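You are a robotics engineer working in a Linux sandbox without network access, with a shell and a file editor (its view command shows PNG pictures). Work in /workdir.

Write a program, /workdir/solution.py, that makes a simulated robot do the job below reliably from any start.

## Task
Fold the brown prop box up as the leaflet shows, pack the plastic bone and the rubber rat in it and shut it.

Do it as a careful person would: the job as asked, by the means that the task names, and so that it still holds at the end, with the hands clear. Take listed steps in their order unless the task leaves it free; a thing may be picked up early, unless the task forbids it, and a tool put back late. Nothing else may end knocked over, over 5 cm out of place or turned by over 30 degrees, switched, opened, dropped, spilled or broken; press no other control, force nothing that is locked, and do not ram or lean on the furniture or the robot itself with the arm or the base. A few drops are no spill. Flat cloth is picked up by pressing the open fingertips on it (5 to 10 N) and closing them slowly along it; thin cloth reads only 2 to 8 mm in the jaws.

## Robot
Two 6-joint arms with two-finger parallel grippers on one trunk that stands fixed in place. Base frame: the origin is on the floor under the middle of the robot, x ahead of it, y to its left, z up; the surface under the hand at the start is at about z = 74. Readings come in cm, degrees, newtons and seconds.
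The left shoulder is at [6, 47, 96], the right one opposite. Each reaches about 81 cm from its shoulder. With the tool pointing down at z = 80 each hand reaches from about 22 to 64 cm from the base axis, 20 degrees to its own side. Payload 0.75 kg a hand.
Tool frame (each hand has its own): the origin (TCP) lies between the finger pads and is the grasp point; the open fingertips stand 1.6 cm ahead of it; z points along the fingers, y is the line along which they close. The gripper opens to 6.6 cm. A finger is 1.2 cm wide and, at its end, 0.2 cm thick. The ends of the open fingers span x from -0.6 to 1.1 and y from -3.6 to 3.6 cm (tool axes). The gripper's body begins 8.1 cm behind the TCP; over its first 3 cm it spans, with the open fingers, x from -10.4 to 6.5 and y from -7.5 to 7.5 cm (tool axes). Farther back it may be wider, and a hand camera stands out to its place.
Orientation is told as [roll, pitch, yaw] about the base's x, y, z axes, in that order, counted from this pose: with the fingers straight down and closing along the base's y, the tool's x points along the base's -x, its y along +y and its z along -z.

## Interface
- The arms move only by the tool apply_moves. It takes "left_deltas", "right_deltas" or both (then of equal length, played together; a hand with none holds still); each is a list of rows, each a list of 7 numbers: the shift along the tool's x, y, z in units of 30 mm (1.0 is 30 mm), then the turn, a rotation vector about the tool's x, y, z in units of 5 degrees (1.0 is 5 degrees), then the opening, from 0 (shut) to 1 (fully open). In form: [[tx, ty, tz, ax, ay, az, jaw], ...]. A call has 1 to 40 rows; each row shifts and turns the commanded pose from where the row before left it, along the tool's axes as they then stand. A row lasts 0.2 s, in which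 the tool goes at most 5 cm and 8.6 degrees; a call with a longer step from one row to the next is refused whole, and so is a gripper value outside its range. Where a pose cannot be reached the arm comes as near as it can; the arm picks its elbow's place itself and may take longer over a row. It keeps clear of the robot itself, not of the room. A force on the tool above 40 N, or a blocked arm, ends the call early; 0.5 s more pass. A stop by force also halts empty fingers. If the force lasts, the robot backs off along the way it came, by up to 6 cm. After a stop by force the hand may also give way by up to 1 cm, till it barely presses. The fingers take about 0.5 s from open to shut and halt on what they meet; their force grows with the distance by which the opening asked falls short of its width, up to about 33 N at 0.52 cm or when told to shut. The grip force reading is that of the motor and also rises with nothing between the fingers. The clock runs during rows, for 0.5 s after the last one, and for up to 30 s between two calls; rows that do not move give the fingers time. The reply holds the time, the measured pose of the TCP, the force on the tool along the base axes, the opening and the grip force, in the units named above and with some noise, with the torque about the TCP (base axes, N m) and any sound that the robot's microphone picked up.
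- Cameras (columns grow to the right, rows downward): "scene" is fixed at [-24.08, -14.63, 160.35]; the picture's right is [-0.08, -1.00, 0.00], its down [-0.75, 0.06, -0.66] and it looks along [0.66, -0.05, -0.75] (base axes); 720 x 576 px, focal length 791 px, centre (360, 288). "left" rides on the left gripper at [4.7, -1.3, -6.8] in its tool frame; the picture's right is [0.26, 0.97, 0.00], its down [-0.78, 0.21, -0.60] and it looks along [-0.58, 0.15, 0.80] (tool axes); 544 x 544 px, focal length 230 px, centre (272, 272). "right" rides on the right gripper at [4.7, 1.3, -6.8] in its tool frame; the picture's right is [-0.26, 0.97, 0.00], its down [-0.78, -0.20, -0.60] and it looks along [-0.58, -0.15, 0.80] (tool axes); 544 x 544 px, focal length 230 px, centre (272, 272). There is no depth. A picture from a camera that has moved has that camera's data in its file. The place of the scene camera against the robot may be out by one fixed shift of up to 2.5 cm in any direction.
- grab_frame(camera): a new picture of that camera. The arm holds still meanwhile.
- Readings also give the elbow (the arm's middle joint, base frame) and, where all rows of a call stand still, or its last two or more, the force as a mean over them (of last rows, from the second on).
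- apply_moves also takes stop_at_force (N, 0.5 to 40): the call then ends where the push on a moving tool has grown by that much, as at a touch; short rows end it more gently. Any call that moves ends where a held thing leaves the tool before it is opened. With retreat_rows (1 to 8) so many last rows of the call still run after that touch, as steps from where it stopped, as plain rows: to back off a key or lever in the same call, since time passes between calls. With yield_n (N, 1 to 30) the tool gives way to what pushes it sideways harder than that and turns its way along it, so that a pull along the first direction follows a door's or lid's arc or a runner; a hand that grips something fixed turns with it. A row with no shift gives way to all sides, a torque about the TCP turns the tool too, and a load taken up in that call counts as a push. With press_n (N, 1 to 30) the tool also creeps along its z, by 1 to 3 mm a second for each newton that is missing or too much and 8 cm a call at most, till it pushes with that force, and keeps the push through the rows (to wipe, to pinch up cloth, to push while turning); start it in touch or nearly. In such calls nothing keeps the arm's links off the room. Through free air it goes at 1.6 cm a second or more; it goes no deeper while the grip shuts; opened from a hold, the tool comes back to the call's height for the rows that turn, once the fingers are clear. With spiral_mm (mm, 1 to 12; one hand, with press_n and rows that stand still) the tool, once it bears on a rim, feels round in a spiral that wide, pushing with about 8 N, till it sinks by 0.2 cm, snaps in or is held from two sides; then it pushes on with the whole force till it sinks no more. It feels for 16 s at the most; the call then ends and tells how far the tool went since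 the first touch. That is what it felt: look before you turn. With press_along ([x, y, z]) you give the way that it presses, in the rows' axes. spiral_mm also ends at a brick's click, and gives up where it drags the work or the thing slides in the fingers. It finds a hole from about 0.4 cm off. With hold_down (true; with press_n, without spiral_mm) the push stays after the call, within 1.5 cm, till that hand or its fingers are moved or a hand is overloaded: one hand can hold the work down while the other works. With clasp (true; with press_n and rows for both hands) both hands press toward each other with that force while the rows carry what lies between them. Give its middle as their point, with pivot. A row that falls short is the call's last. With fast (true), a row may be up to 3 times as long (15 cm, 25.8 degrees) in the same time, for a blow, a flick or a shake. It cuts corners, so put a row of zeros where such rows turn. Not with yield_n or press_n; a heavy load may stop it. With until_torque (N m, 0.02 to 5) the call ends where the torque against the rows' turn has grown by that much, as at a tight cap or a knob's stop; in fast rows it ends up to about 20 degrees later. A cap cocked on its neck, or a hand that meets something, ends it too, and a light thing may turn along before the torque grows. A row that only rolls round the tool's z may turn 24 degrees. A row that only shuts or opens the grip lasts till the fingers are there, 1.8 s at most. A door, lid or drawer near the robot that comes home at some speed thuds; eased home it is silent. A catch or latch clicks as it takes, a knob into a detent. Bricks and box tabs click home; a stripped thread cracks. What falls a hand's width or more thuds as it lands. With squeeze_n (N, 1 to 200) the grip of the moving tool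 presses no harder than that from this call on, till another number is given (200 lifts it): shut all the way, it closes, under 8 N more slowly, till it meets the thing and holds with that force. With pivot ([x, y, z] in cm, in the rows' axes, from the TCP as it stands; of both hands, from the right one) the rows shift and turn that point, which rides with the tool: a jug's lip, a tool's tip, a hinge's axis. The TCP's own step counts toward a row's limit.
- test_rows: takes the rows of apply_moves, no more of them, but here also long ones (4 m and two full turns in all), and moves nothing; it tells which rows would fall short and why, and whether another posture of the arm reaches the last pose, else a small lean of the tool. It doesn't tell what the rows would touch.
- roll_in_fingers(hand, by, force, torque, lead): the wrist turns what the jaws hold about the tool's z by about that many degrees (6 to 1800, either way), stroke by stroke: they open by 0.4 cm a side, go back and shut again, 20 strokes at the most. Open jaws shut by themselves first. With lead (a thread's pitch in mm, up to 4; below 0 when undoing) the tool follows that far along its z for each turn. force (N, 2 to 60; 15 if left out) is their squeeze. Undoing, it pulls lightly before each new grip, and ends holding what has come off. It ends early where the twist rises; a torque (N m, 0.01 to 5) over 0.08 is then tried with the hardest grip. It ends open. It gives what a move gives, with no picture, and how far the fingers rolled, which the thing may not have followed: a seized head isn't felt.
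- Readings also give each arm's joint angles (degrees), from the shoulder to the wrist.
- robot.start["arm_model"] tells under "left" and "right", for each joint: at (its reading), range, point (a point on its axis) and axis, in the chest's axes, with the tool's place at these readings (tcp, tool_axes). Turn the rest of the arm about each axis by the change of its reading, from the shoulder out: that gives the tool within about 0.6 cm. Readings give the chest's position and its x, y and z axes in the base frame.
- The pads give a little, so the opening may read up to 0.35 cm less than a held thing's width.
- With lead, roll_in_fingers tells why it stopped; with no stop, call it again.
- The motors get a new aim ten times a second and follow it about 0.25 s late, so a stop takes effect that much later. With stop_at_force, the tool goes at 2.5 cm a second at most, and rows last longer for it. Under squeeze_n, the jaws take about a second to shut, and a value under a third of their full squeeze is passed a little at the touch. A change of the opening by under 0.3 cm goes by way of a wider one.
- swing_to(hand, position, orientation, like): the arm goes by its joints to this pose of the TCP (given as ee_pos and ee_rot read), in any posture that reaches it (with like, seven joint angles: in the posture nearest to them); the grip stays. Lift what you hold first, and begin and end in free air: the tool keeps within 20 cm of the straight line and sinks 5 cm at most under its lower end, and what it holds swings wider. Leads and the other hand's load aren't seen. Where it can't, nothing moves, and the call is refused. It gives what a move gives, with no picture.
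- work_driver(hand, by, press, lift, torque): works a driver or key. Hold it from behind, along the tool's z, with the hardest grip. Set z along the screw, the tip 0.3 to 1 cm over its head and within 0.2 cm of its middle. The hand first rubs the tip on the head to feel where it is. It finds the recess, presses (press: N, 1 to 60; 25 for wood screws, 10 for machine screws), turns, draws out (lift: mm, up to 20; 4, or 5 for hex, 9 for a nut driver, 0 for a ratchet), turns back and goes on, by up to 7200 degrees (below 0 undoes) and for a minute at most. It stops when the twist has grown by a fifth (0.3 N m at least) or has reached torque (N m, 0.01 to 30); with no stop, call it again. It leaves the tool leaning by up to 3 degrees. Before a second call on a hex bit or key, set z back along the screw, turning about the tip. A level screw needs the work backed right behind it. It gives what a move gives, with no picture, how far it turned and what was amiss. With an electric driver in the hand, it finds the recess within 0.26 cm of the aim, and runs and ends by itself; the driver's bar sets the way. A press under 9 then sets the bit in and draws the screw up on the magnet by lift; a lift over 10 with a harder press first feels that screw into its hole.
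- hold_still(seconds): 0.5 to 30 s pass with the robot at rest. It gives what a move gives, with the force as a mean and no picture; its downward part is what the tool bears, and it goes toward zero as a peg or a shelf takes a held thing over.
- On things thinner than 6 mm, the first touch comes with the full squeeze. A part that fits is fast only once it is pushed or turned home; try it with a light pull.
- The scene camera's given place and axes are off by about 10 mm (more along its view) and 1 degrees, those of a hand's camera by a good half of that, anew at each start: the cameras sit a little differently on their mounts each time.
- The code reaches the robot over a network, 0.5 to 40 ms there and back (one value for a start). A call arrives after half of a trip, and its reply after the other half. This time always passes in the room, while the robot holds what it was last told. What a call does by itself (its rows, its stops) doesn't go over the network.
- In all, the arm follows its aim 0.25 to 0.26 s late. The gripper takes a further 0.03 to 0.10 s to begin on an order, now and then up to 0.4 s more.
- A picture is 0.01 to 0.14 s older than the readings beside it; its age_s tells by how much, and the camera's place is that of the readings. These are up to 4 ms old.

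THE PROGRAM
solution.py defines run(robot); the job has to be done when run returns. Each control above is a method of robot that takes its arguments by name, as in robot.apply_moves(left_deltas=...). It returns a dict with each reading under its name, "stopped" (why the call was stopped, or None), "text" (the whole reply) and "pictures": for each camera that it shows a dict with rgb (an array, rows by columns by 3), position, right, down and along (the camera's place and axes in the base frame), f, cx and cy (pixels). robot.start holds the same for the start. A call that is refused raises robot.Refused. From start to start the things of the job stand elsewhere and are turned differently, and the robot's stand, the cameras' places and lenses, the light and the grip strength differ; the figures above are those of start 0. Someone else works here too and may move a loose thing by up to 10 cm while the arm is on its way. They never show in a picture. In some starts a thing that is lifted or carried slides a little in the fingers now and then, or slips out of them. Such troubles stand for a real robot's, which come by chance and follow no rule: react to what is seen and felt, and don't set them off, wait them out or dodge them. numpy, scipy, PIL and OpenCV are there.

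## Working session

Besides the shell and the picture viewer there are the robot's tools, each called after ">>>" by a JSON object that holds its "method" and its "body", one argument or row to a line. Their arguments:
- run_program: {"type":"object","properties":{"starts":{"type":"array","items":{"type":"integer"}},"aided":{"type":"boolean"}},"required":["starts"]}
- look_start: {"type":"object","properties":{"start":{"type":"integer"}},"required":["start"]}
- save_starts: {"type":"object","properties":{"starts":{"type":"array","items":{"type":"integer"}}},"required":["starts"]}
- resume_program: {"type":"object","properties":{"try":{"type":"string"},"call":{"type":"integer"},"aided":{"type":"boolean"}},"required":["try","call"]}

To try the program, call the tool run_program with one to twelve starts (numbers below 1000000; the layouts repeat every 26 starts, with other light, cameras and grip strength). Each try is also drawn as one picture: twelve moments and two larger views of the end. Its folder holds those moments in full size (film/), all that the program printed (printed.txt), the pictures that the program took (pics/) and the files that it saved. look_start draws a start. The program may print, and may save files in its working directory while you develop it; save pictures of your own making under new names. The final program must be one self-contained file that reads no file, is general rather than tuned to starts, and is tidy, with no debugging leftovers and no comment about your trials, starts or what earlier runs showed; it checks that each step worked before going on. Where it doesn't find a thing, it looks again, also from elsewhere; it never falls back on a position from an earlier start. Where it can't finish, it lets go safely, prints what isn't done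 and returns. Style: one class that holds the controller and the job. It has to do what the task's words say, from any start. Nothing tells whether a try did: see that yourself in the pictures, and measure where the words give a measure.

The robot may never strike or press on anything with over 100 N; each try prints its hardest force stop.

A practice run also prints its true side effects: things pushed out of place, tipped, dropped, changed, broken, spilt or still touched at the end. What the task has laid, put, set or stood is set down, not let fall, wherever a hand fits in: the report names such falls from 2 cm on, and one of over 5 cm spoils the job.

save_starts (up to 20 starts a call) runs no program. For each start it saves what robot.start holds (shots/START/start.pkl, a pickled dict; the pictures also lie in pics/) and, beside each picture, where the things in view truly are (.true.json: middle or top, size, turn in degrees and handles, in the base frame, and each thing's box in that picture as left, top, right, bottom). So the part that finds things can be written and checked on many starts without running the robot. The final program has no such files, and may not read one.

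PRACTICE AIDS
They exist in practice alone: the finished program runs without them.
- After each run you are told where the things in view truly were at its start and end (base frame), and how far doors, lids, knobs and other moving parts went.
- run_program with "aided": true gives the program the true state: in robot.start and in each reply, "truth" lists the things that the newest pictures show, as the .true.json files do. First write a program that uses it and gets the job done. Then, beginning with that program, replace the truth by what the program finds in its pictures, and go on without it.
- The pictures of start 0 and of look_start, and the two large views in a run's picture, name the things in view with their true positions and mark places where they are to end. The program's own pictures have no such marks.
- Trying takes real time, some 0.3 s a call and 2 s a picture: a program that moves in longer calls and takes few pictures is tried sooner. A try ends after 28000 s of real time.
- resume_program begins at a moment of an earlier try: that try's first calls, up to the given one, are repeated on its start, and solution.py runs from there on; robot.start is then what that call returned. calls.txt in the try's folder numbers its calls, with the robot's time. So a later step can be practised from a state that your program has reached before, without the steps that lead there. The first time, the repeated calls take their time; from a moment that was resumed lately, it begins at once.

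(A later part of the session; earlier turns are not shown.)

View /workdir/v/s0.png

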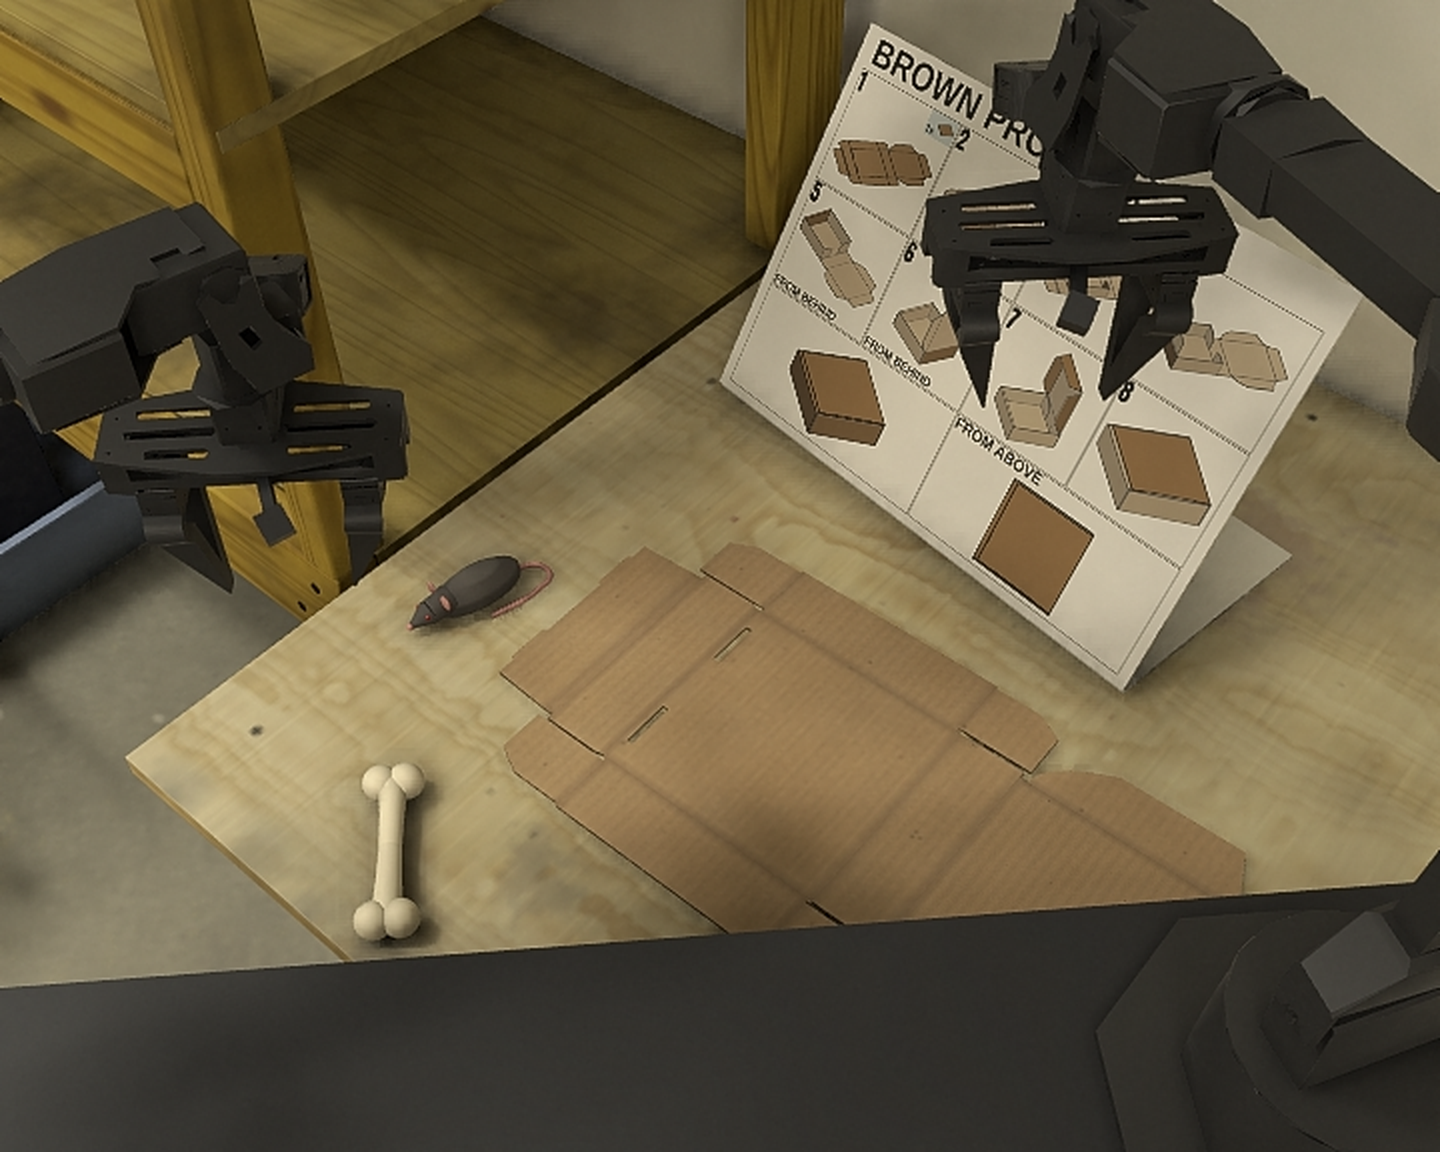

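View /workdir/v/m0.png

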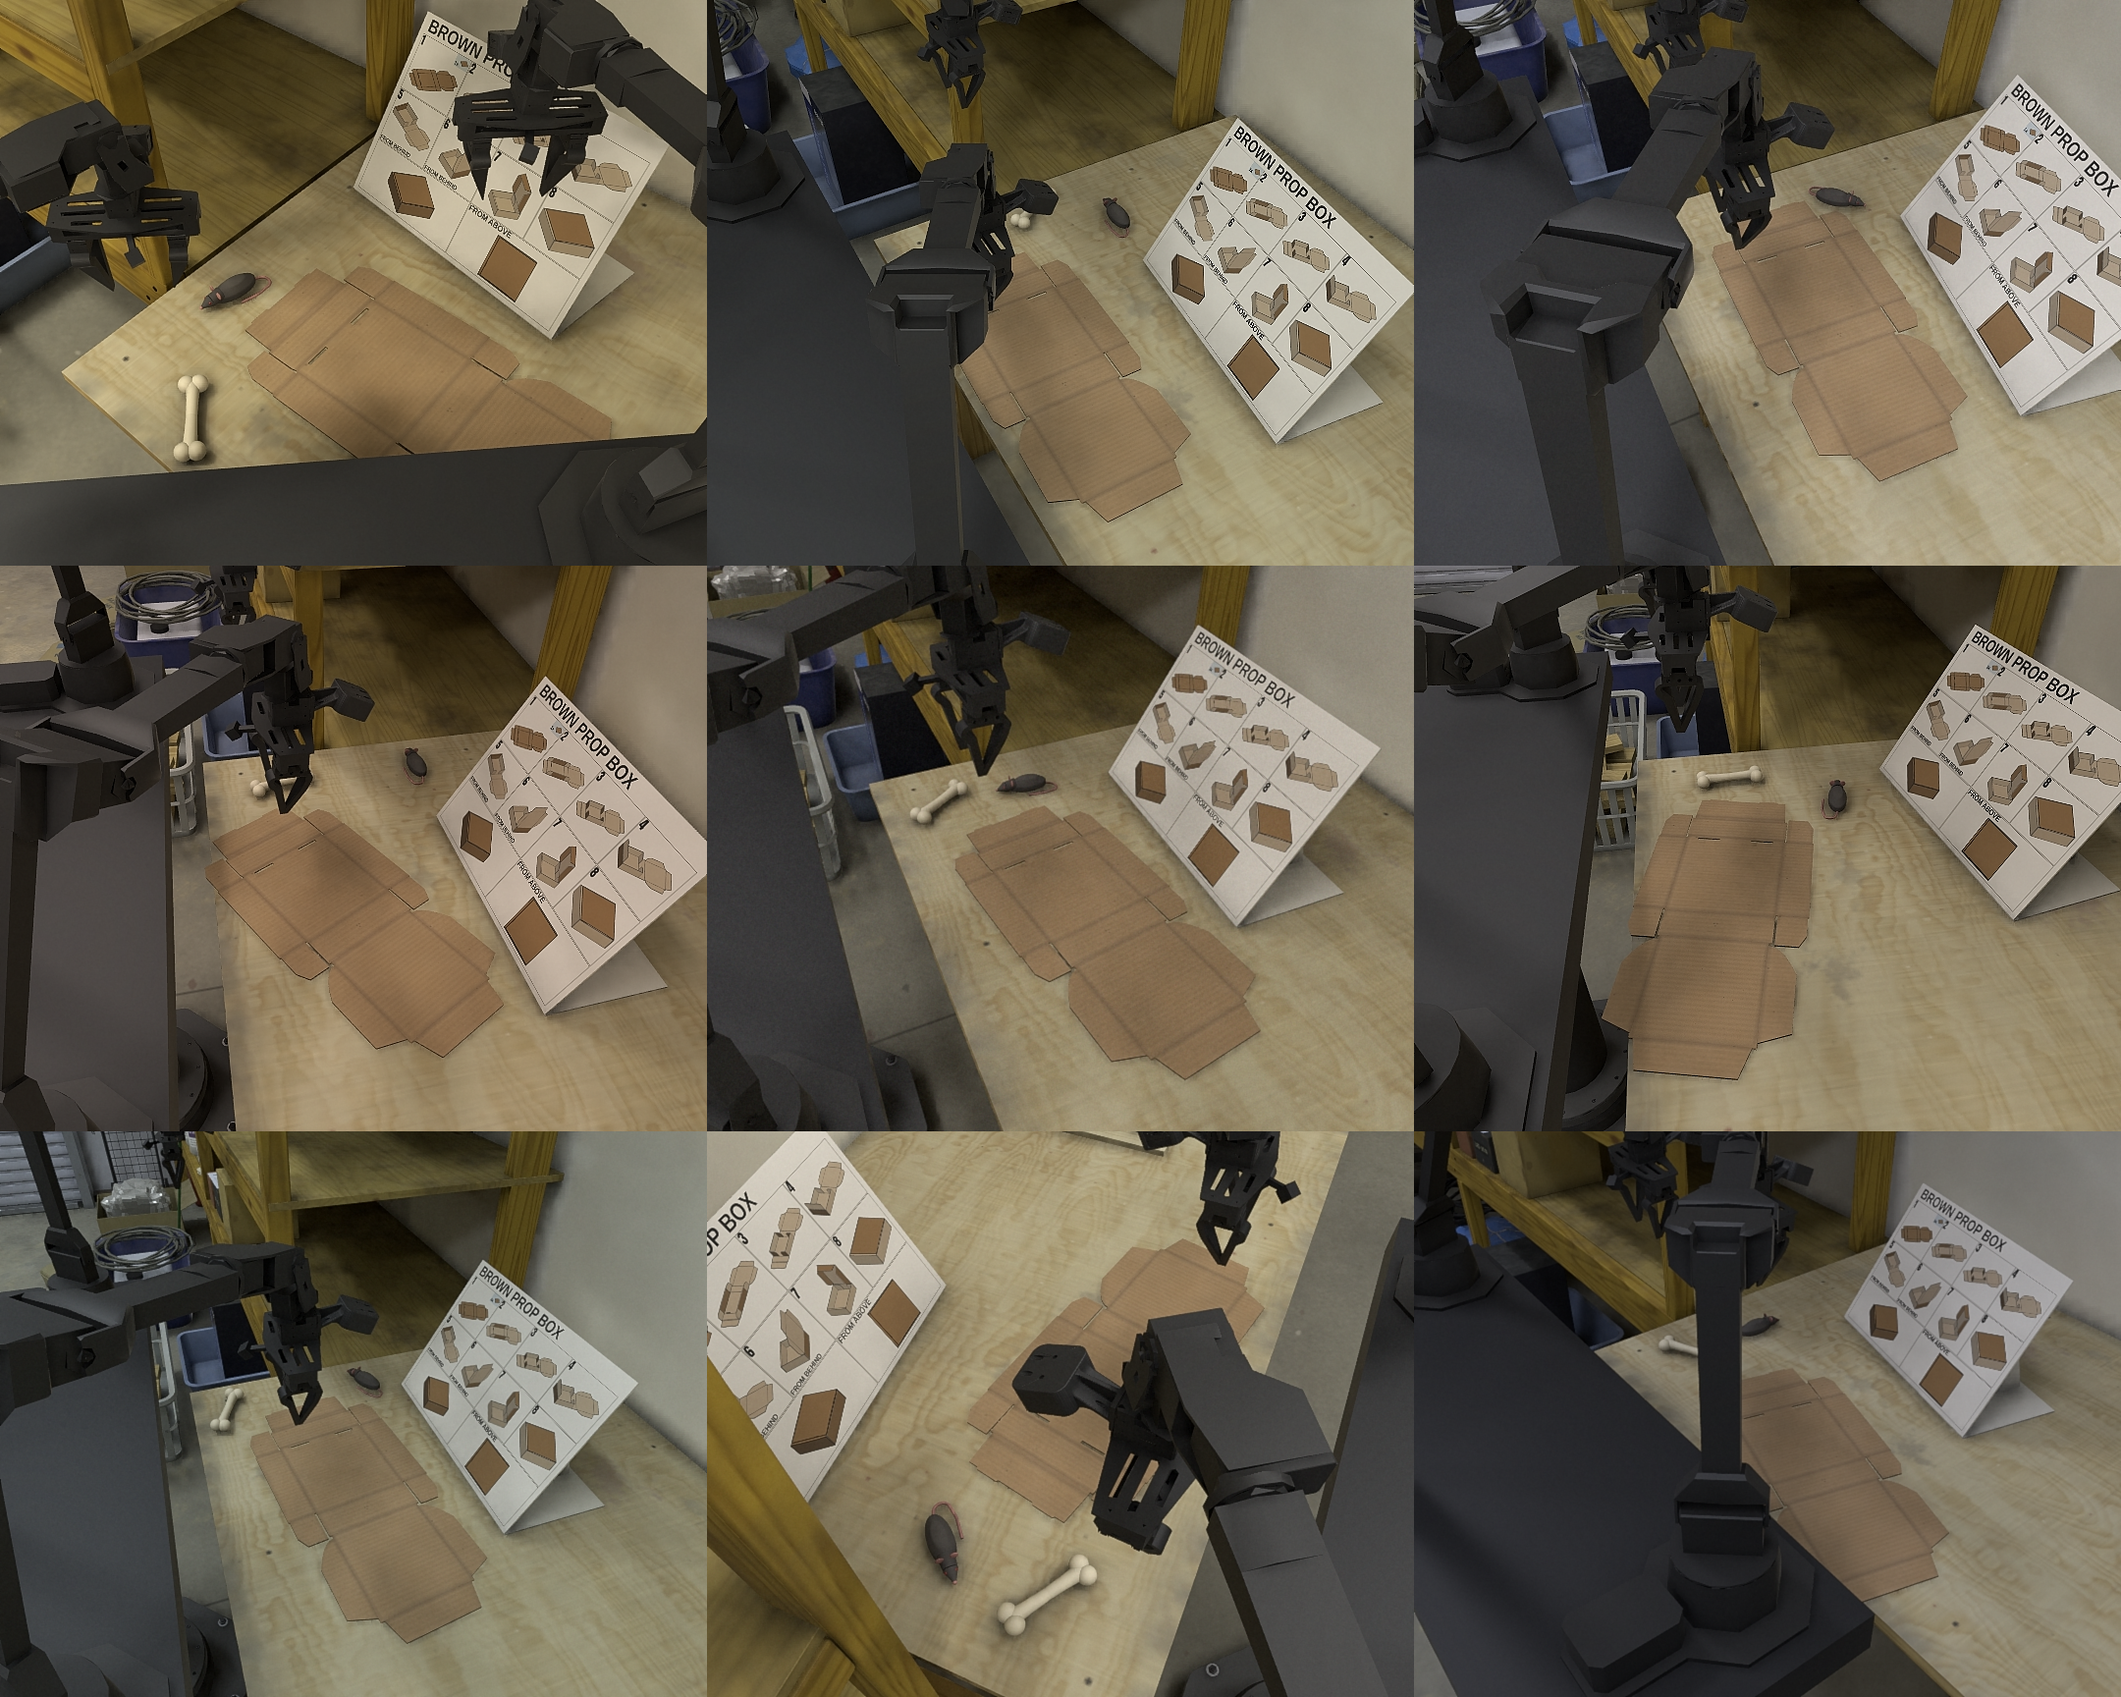

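View /workdir/v/m1.png

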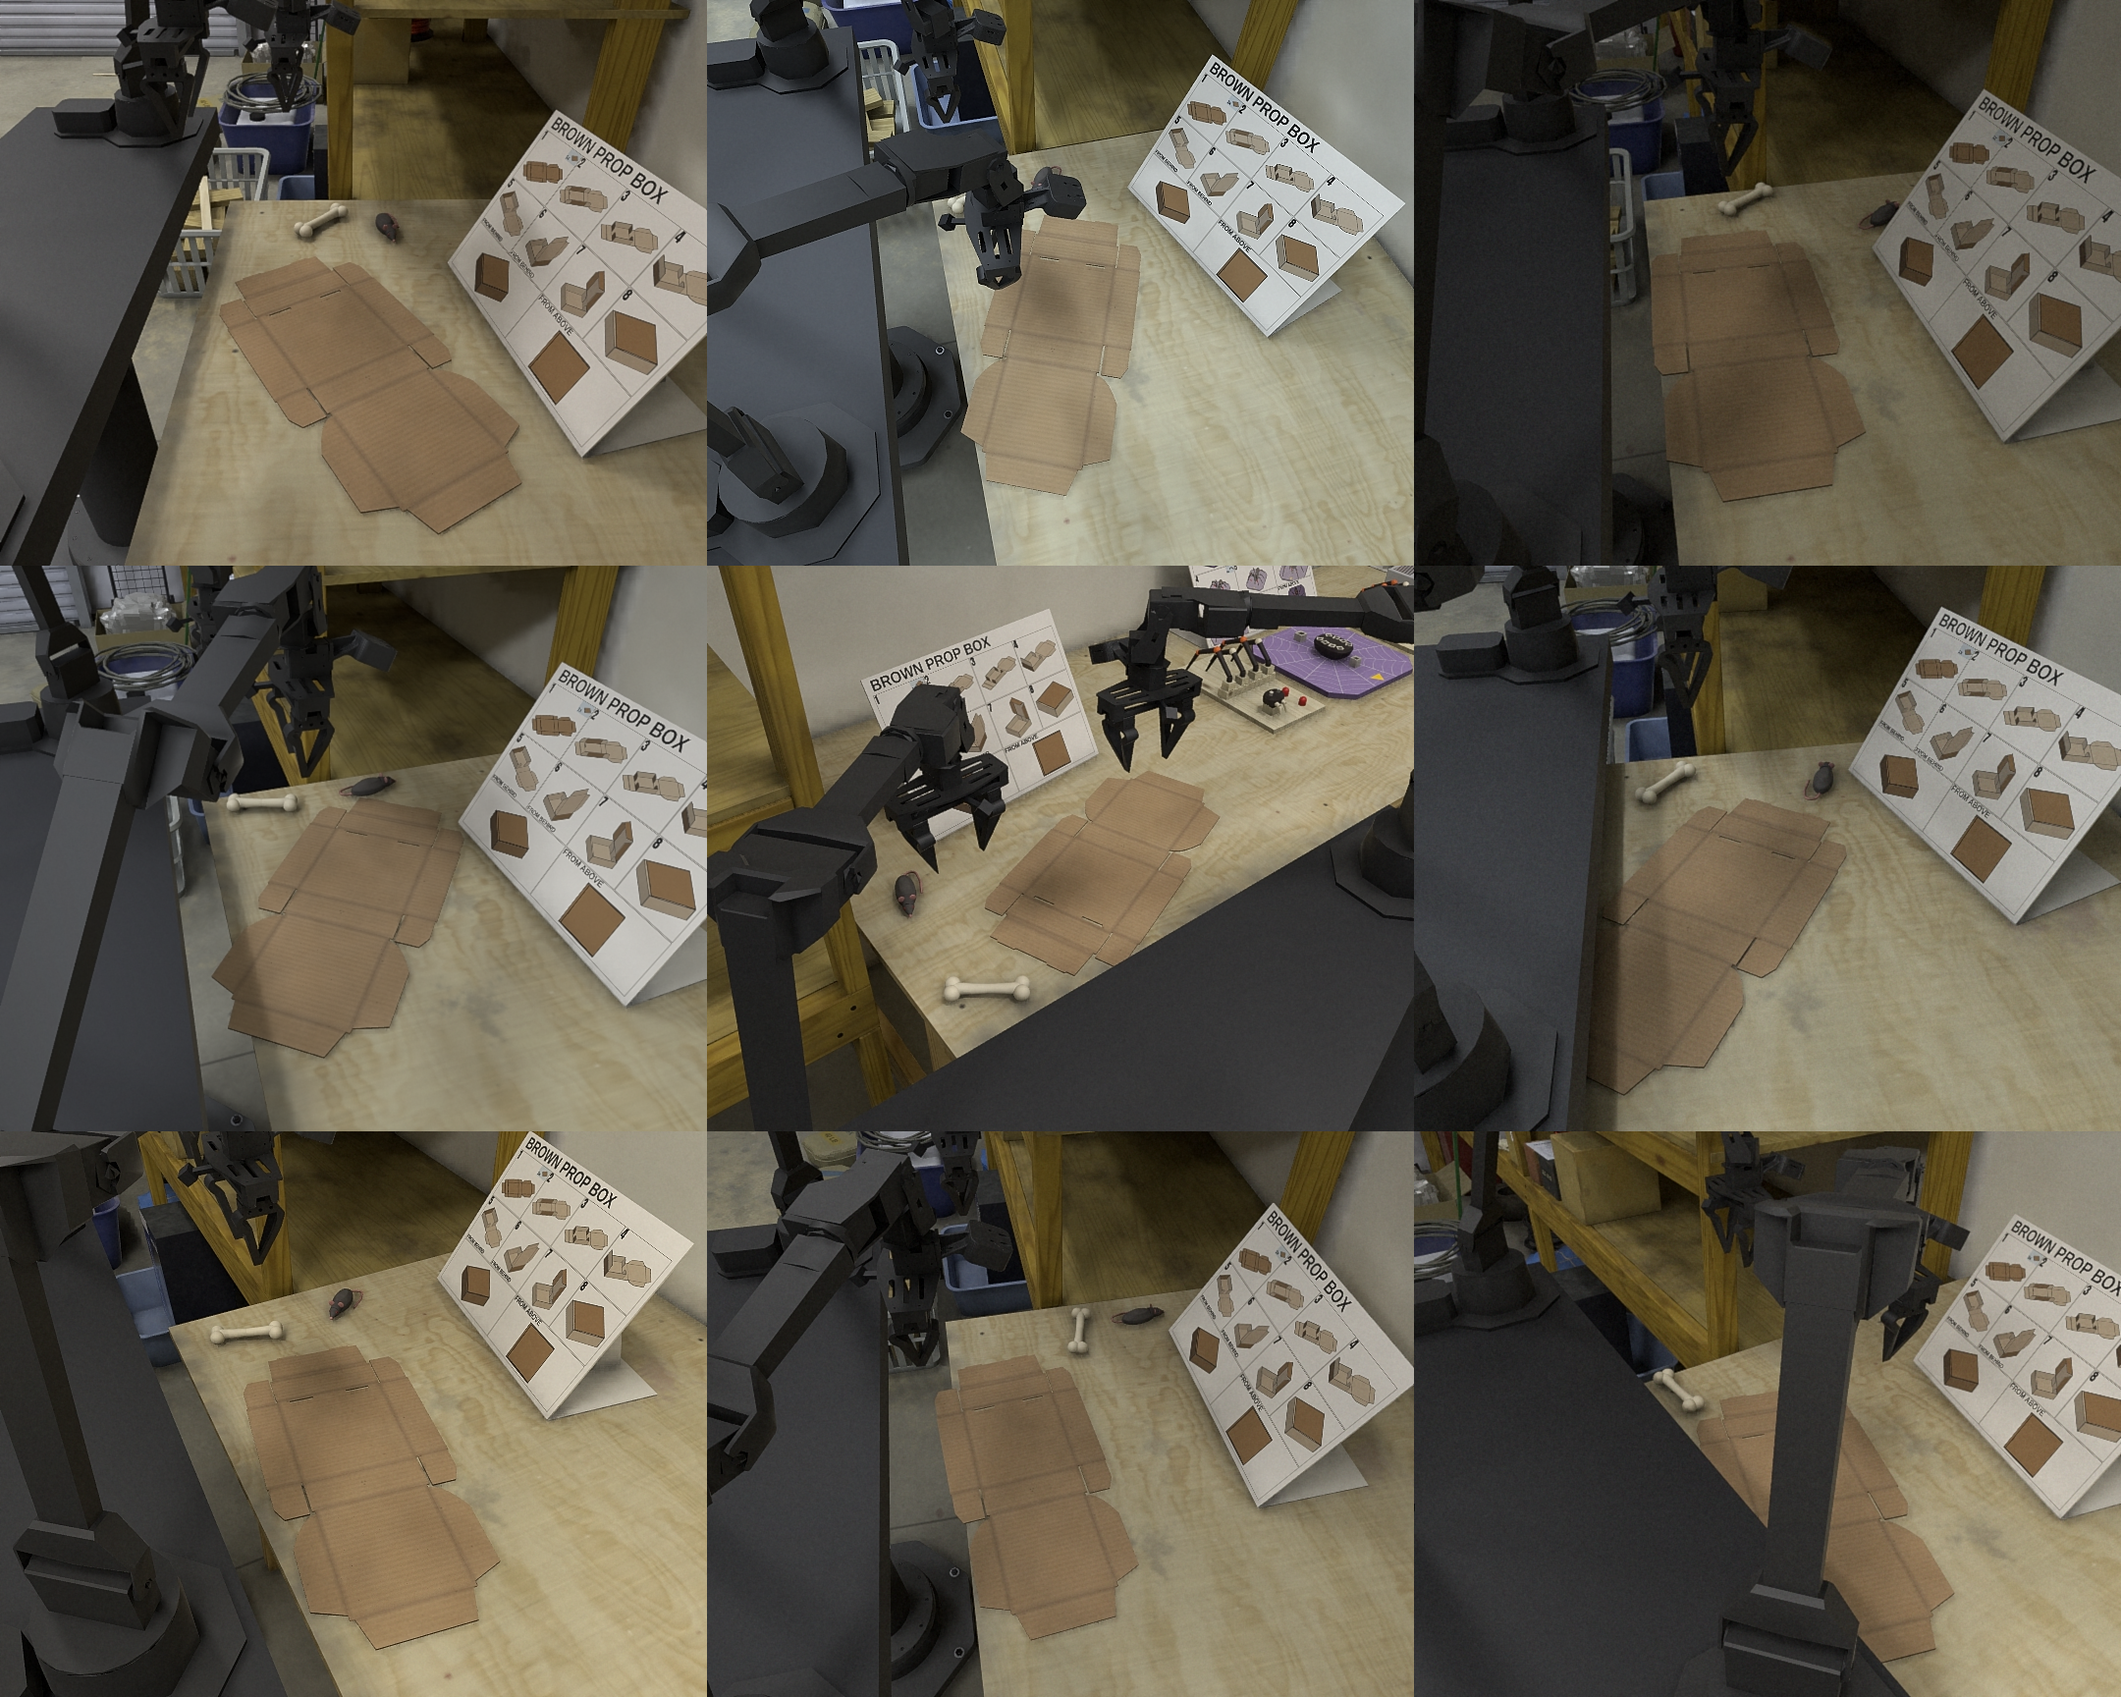

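View /workdir/v/m2.png

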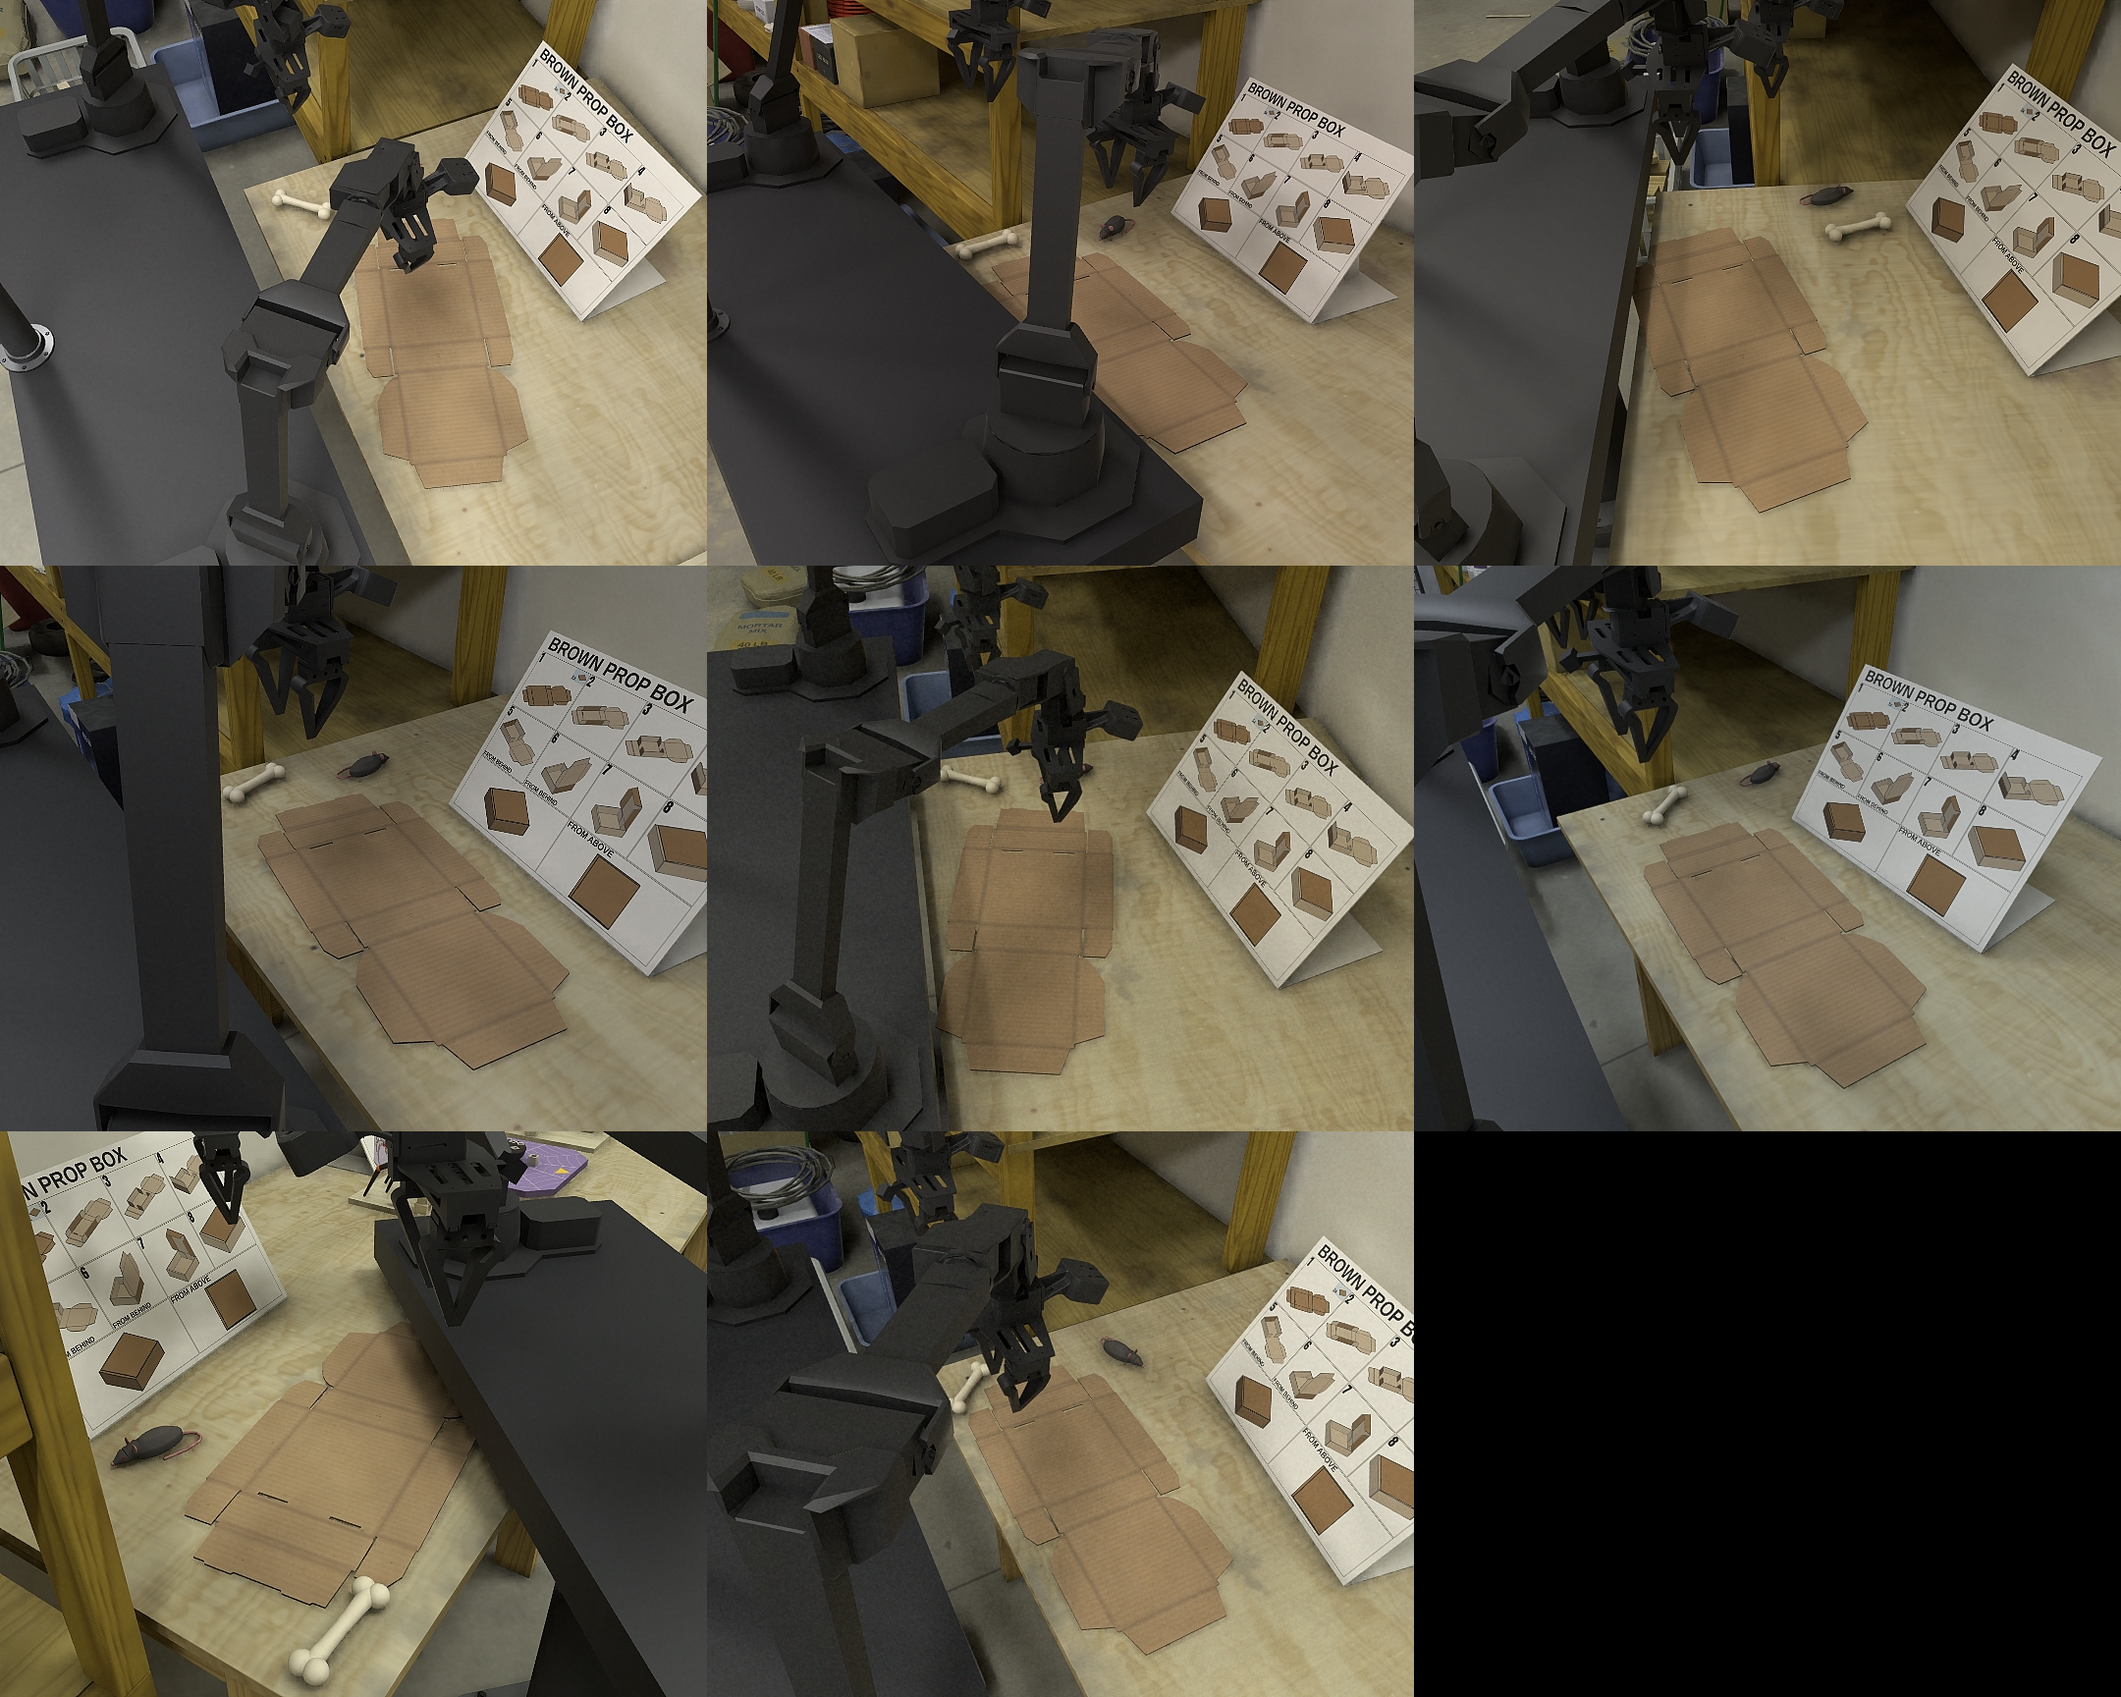

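```bash
cd /workdir; python3 -c "import mujoco; print(mujoco.__version__)"; python3 -m pip list 2>/dev/null; python3 -c "
import importlib.metadata as m
print([(d.metadata['Name'],d.version) for d in m.distributions()])"
```

```text
3.10.0
[('opencv-python-headless', '4.12.0.88'), ('PyOpenGL', '3.1.10'), ('scipy', '1.16.1'), ('pillow', '12.3.0'), ('fsspec', '2024.12.0'), ('numpy', '2.3.5'), ('absl-py', '2.2.2'), ('glfw', '2.10.0'), ('mujoco', '3.10.0'), ('etils', '1.12.0'), ('typing_extensions', '4.15.0'), ('importlib_resources', '6.4.4'), ('zipp', '3.21.0')]
```

```bash
cd /workdir; cat > geo.py <<'E'
import json, numpy as np, collections
acc=collections.defaultdict(list)
for i in range(26):
    T={}
    for c in ['scene','left','right']:
        for t in json.load(open(f'/workdir/shots/{i}/pics/000_{c}.true.json'))['things']: T[t['name']]=t
    P=lambda n:np.array(T['brown prop box '+n]['pivot'])[:2]
    try:
        f=P('inner wall')-P('lid'); f/=np.linalg.norm(f)
        o=(P('left side')+P('right side'))/2
    except KeyError: continue
    # frame: Y toward the front wall, X = Y rotated by -90
    X=np.array([f[1],-f[0]])
    R=np.array([X,f])
    for n,t in T.items():
        if n.startswith('brown'):
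            for k in ['centre','pivot','top']:
                if k in t: acc[n,k].append(R@(np.array(t[k])[:2]-o))
            if 'handles' in t: acc[n,'handle'].append(R@(np.array(t['handles'][0])[:2]-o))
            if 'axis' in t: acc[n,'axis'].append(R@np.array(t['axis'])[:2])
            if 'now' in t: acc[n,'now'].append([t['now'],t['shut_open'][0]])
    print(i,np.round(np.degrees(np.arctan2(X[1],X[0])),1),end='; ')
print()
for k in sorted(acc): print(k[0][15:],k[1],np.round(np.mean(acc[k],0),2),np.round(np.std(acc[k],0).max(),2),len(acc[k]))
E
python3 geo.py
python3 -c "
import pickle,numpy as np
for i in range(26):
    d=pickle.load(open(f'shots/{i}/start.pkl','rb'))
    s=d['pictures']['scene']
    print(i,s['position'],s['f'],d['left_ee_pos'],d['right_ee_pos'],d['pictures']['left']['f'],d['pictures']['right']['f'],d['arm_model']['left']['point'][1])
"
```

```text
0 -44.1; 1 -1.4; 2 -2.5; 3 27.7; 4 8.5; 5 -13.9; 6 6.8; 7 -11.8; 8 -15.4; 10 -25.1; 11 -2.5; 13 22.6; 14 -35.0; 15 -9.3; 16 4.3; 17 -17.0; 18 -17.4; 20 17.1; 21 -7.7; 22 -14.6; 23 -2.5; 24 -37.9; 25 -1.4; 
 centre [0.01 0.  ] 0.04 23
back wall axis [-1. -0.] 0.0 23
back wall centre [  0.   -11.13] 0.04 23
back wall now [ 0. 90.] 0.0 23
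back wall pivot [-0.   -8.65] 0.04 23
front wall axis [1. 0.] 0.0 23
front wall centre [1.000e-02 1.114e+01] 0.04 23
front wall now [ 0. 90.] 0.0 23
front wall pivot [-0.01  8.67] 0.04 23
inner wall axis [1. 0.] 0.0 23
inner wall centre [-1.000e-02  1.667e+01] 0.04 23
inner wall handle [-0.   18.27] 0.03 23
inner wall now [ 0. 90.] 0.0 23
inner wall pivot [ 0.   14.24] 0.04 23
inside top [ 0.   -0.16] 0.04 23
left back ear axis [-1. -0.] 0.0 23
left back ear centre [ 10.6  -11.06] 0.04 23
left back ear handle [  9.61 -13.16] 0.03 23
left back ear now [ 0. 90.] 0.0 23
left back ear pivot [10.68 -8.32] 0.03 23
left front ear axis [1. 0.] 0.0 17
left front ear centre [10.6  11.24] 0.04 17
left front ear handle [ 9.61 13.53] 0.04 17
left front ear now [ 0. 90.] 0.0 17
left front ear pivot [10.69  8.33] 0.04 17
left lid wing axis [ 0. -1.] 0.0 10
left lid wing centre [  9.61 -22.05] 0.04 10
left lid wing handle [ 10.99 -23.15] 0.05 10
left lid wing now [ 0. 90.] 0.0 10
left lid wing pivot [  7.7  -21.72] 0.04 10
left side axis [ 0. -1.] 0.0 23
left side centre [1.062e+01 1.000e-02] 0.03 23
left side now [ 0. 90.] 0.0 23
left side pivot [8.15 0.  ] 0.03 23
lid axis [-1. -0.] 0.0 23
lid centre [-1.000e-02 -2.172e+01] 0.04 23
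lid now [ 0. 90.] 0.0 23
lid pivot [  0.   -13.55] 0.04 23
lid flap axis [-1. -0.] 0.0 3
lid flap centre [-1.000e-02 -3.181e+01] 0.03 3
lid flap handle [ -0.04 -33.16] 0.03 3
lid flap now [ 0. 90.] 0.0 3
lid flap pivot [-2.000e-02 -2.984e+01] 0.04 3
right back ear axis [-1. -0.] 0.0 20
right back ear centre [-10.59 -11.08] 0.04 20
right back ear handle [-10.18 -13.17] 0.04 20
right back ear now [ 0. 90.] 0.0 20
right back ear pivot [-10.67  -8.32] 0.03 20
right front ear axis [1. 0.] 0.0 23
right front ear centre [-10.6   11.26] 0.04 23
right front ear handle [-10.18  13.52] 0.03 23
right front ear now [ 0. 90.] 0.0 23
right front ear pivot [-10.67   8.33] 0.03 23
right lid wing axis [-0.  1.] 0.0 19
right lid wing centre [ -9.61 -22.05] 0.04 19
right lid wing handle [-11.   -23.16] 0.04 19
right lid wing now [ 0. 90.] 0.0 19
right lid wing pivot [ -7.7  -21.73] 0.04 19
right side axis [-0.  1.] 0.0 23
right side centre [-10.61  -0.  ] 0.04 23
right side now [ 0. 90.] 0.0 23
right side pivot [-8.15 -0.  ] 0.03 23
wall top axis [1. 0.] 0.0 21
wall top centre [ 0.   13.92] 0.04 21
wall top now [ 0. 90.] 0.0 21
wall top pivot [-0.   13.56] 0.04 21
0 [-24.08 -14.63 160.35] 791.3 [35.14, 4.21, 96.74] [38.71, -37.74, 103.93] 230.1 230.1 [6.0, 47.0, 0.0]
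1 [  1.01 -80.87 171.42] 791.3 [41.14, 26.53, 103.38] [28.18, -6.72, 94.73] 230.1 230.1 [6.0, 47.0, 0.0]
2 [ 13.4  -62.34 153.6 ] 648.6 [36.85, 19.32, 98.77] [32.72, -13.44, 100.64] 230.1 230.1 [6.0, 47.0, 0.0]
3 [ 28.37 -69.63 147.89] 630.4 [32.69, 26.13, 103.1] [34.4, -8.07, 97.56] 230.1 230.1 [6.0, 47.0, 0.0]
4 [ 20.41 -80.17 141.93] 647.8 [34.28, 69.48, 99.91] [36.78, -19.87, 103.41] 230.1 230.1 [6.0, 47.0, 0.0]
5 [ 34.09 -79.58 139.1 ] 609.1 [31.72, 15.72, 106.51] [33.94, -10.02, 103.55] 230.1 230.1 [6.0, 47.0, 0.0]
6 [ 24.22 -73.4  142.06] 546.7 [31.21, 72.47, 102.69] [37.82, -17.75, 97.56] 230.1 230.1 [6.0, 47.0, 0.0]
7 [ 31.09  34.28 152.51] 712.9 [34.32, 8.62, 101.6] [37.67, -28.7, 98.77] 230.1 230.1 [6.0, 47.0, 0.0]
8 [-29.43 -95.67 157.6 ] 791.3 [28.51, 5.53, 106.12] [31.03, -17.1, 105.99] 230.1 230.1 [6.0, 47.0, 0.0]
9 [ 45.24 -76.54 133.56] 596.0 [37.74, 18.11, 100.64] [27.77, -8.36, 107.28] 230.1 230.1 [6.0, 47.0, 0.0]
10 [ 33.43 -70.93 158.08] 540.1 [35.03, 5.08, 99.72] [37.3, -29.24, 98.15] 230.1 230.1 [6.0, 47.0, 0.0]
11 [ 25.83 -72.25 132.88] 608.4 [40.65, 26.58, 102.42] [34.43, -8.21, 101.64] 230.1 230.1 [6.0, 47.0, 0.0]
12 [ 23.21 -67.13 134.65] 629.0 [29.18, 30.0, 98.08] [35.41, -0.83, 98.73] 230.1 230.1 [6.0, 47.0, 0.0]
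13 [-33.03  46.64 165.01] 791.3 [32.58, 13.89, 100.79] [31.87, -15.48, 104.09] 230.1 230.1 [6.0, 47.0, 0.0]
14 [ 28.63 -84.65 138.34] 668.6 [33.51, 10.81, 103.92] [31.98, -15.18, 105.44] 230.1 230.1 [6.0, 47.0, 0.0]
15 [ 10.43 -83.65 141.59] 652.8 [33.33, 11.92, 104.29] [31.79, -15.68, 104.27] 230.1 230.1 [6.0, 47.0, 0.0]
16 [ 33.08 -61.45 154.76] 593.5 [35.72, 21.9, 107.16] [27.89, -7.88, 106.34] 230.1 230.1 [6.0, 47.0, 0.0]
17 [ -8.57 -70.41 141.42] 669.5 [38.65, 15.51, 97.76] [37.32, -18.77, 99.51] 230.1 230.1 [6.0, 47.0, 0.0]
18 [  5.84 -75.36 188.85] 750.3 [31.48, 16.31, 104.86] [37.23, -18.92, 101.32] 230.1 230.1 [6.0, 47.0, 0.0]
19 [ -27.57 -100.49  150.13] 791.3 [28.41, 6.06, 107.46] [36.29, -20.82, 99.14] 230.1 230.1 [6.0, 47.0, 0.0]
20 [ 37.74 -71.05 142.97] 587.3 [41.47, 21.13, 99.62] [28.36, -6.02, 104.6] 230.1 230.1 [6.0, 47.0, 0.0]
21 [  1.84 -70.71 131.92] 683.0 [40.72, 22.54, 98.12] [33.19, -12.38, 102.17] 230.1 230.1 [6.0, 47.0, 0.0]
22 [ 21.72 -97.6  168.81] 791.3 [32.65, 13.6, 101.51] [38.59, -16.06, 97.93] 230.1 230.1 [6.0, 47.0, 0.0]
23 [ 13.88 -70.31 135.01] 589.2 [42.07, 44.6, 100.46] [32.47, -14.07, 106.36] 230.1 230.1 [6.01, 47.0, 0.0]
24 [ 45.15  54.78 135.43] 776.6 [28.81, 3.07, 106.27] [42.61, -34.19, 99.2] 230.1 230.1 [6.0, 47.0, 0.0]
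25 [ 13.76 -65.01 149.9 ] 625.8 [32.36, 14.49, 104.22] [32.38, -14.35, 100.44] 230.1 230.1 [6.0, 47.0, 0.0]
```

```bash
cd /workdir; cat > solution.py <<'E'
import numpy as np, os, time, sys
from scipy.spatial.transform import Rotation as Rot
R0=np.diag([-1.,1,-1])
def rot(rpy): return Rot.from_euler('xyz',rpy,degrees=True).as_matrix()@R0
def rpy(R): return Rot.from_matrix(R@R0).as_euler('xyz',degrees=True)
def run(robot):
    print(os.getcwd(), os.listdir('.'), [m for m in dir(robot) if not m.startswith('_')])
    s=robot.start
    print(s.keys())
    print([t['name'] for t in s['truth']] if 'truth' in s else None)
    cmd={h:(np.array(s[h+'_ee_pos']),rot(s[h+'_ee_rot'])) for h in ('left','right')}
    def go(h,p,R,jaw=1,**kw):
        p0,Ra=cmd[h]; p=np.array(p,float)
        rv=Rot.from_matrix(Ra.T@R).as_rotvec()
        n=int(max(1,np.ceil(np.linalg.norm(p-p0)/2.5),np.ceil(np.degrees(np.linalg.norm(rv))/6)))
        rows=[];Rk=Ra
        for i in range(n):
            rows.append(list(Rk.T@(p-p0)/n/3)+list(np.degrees(rv)/n/5)+[jaw])
            Rk=Rk@Rot.from_rotvec(rv/n).as_matrix()
        t=time.time()
        r=robot.apply_moves(**{h+'_deltas':rows},**kw)
        cmd[h]=(p,R)
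        print('want',p.round(2),rpy(R).round(1),'got',r[h+'_ee_pos'],r[h+'_ee_rot'],r[h+'_force'],r['stopped'],list(r['pictures']),round(time.time()-t,2))
        return r
    c=np.array([61.3,-42.4,87.3]); a=np.radians(-144)
    n=np.array([np.cos(a),np.sin(a),0]); 
    n=np.array([np.cos(a+np.pi/2*0),np.sin(a),0])
    n=np.array([-0.588,0.809,0])
    r=go('right',[40,-30,100],rot([0,-20,-40]))
    print(r['text']); print(r.keys())
    t=time.time(); r=robot.grab_frame(camera='right'); print(time.time()-t); print(r['text'])
    r=go('right',[46,-30,95],rot([0,-20,-50]))
    r=robot.grab_frame(camera='right')
    r=go('right',[46,-30,95],rot([0,-20,-50]))
    r=go('right',[46,-30,95],rot([0,-20,-50]))
    r=go('right',[46,-30,95],rot([0,-20,-50]),jaw=0)
    r=go('right',[46,-30,95],rot([0,-20,-50]),jaw=0)
    r=robot.grab_frame(camera='right')
    r=robot.grab_frame(camera='scene')
    print(robot.test_rows(right_deltas=[[0,0,-30,0,0,0,1]]))
    print(r.get('truth'))
E
```

```text
(no output)
```

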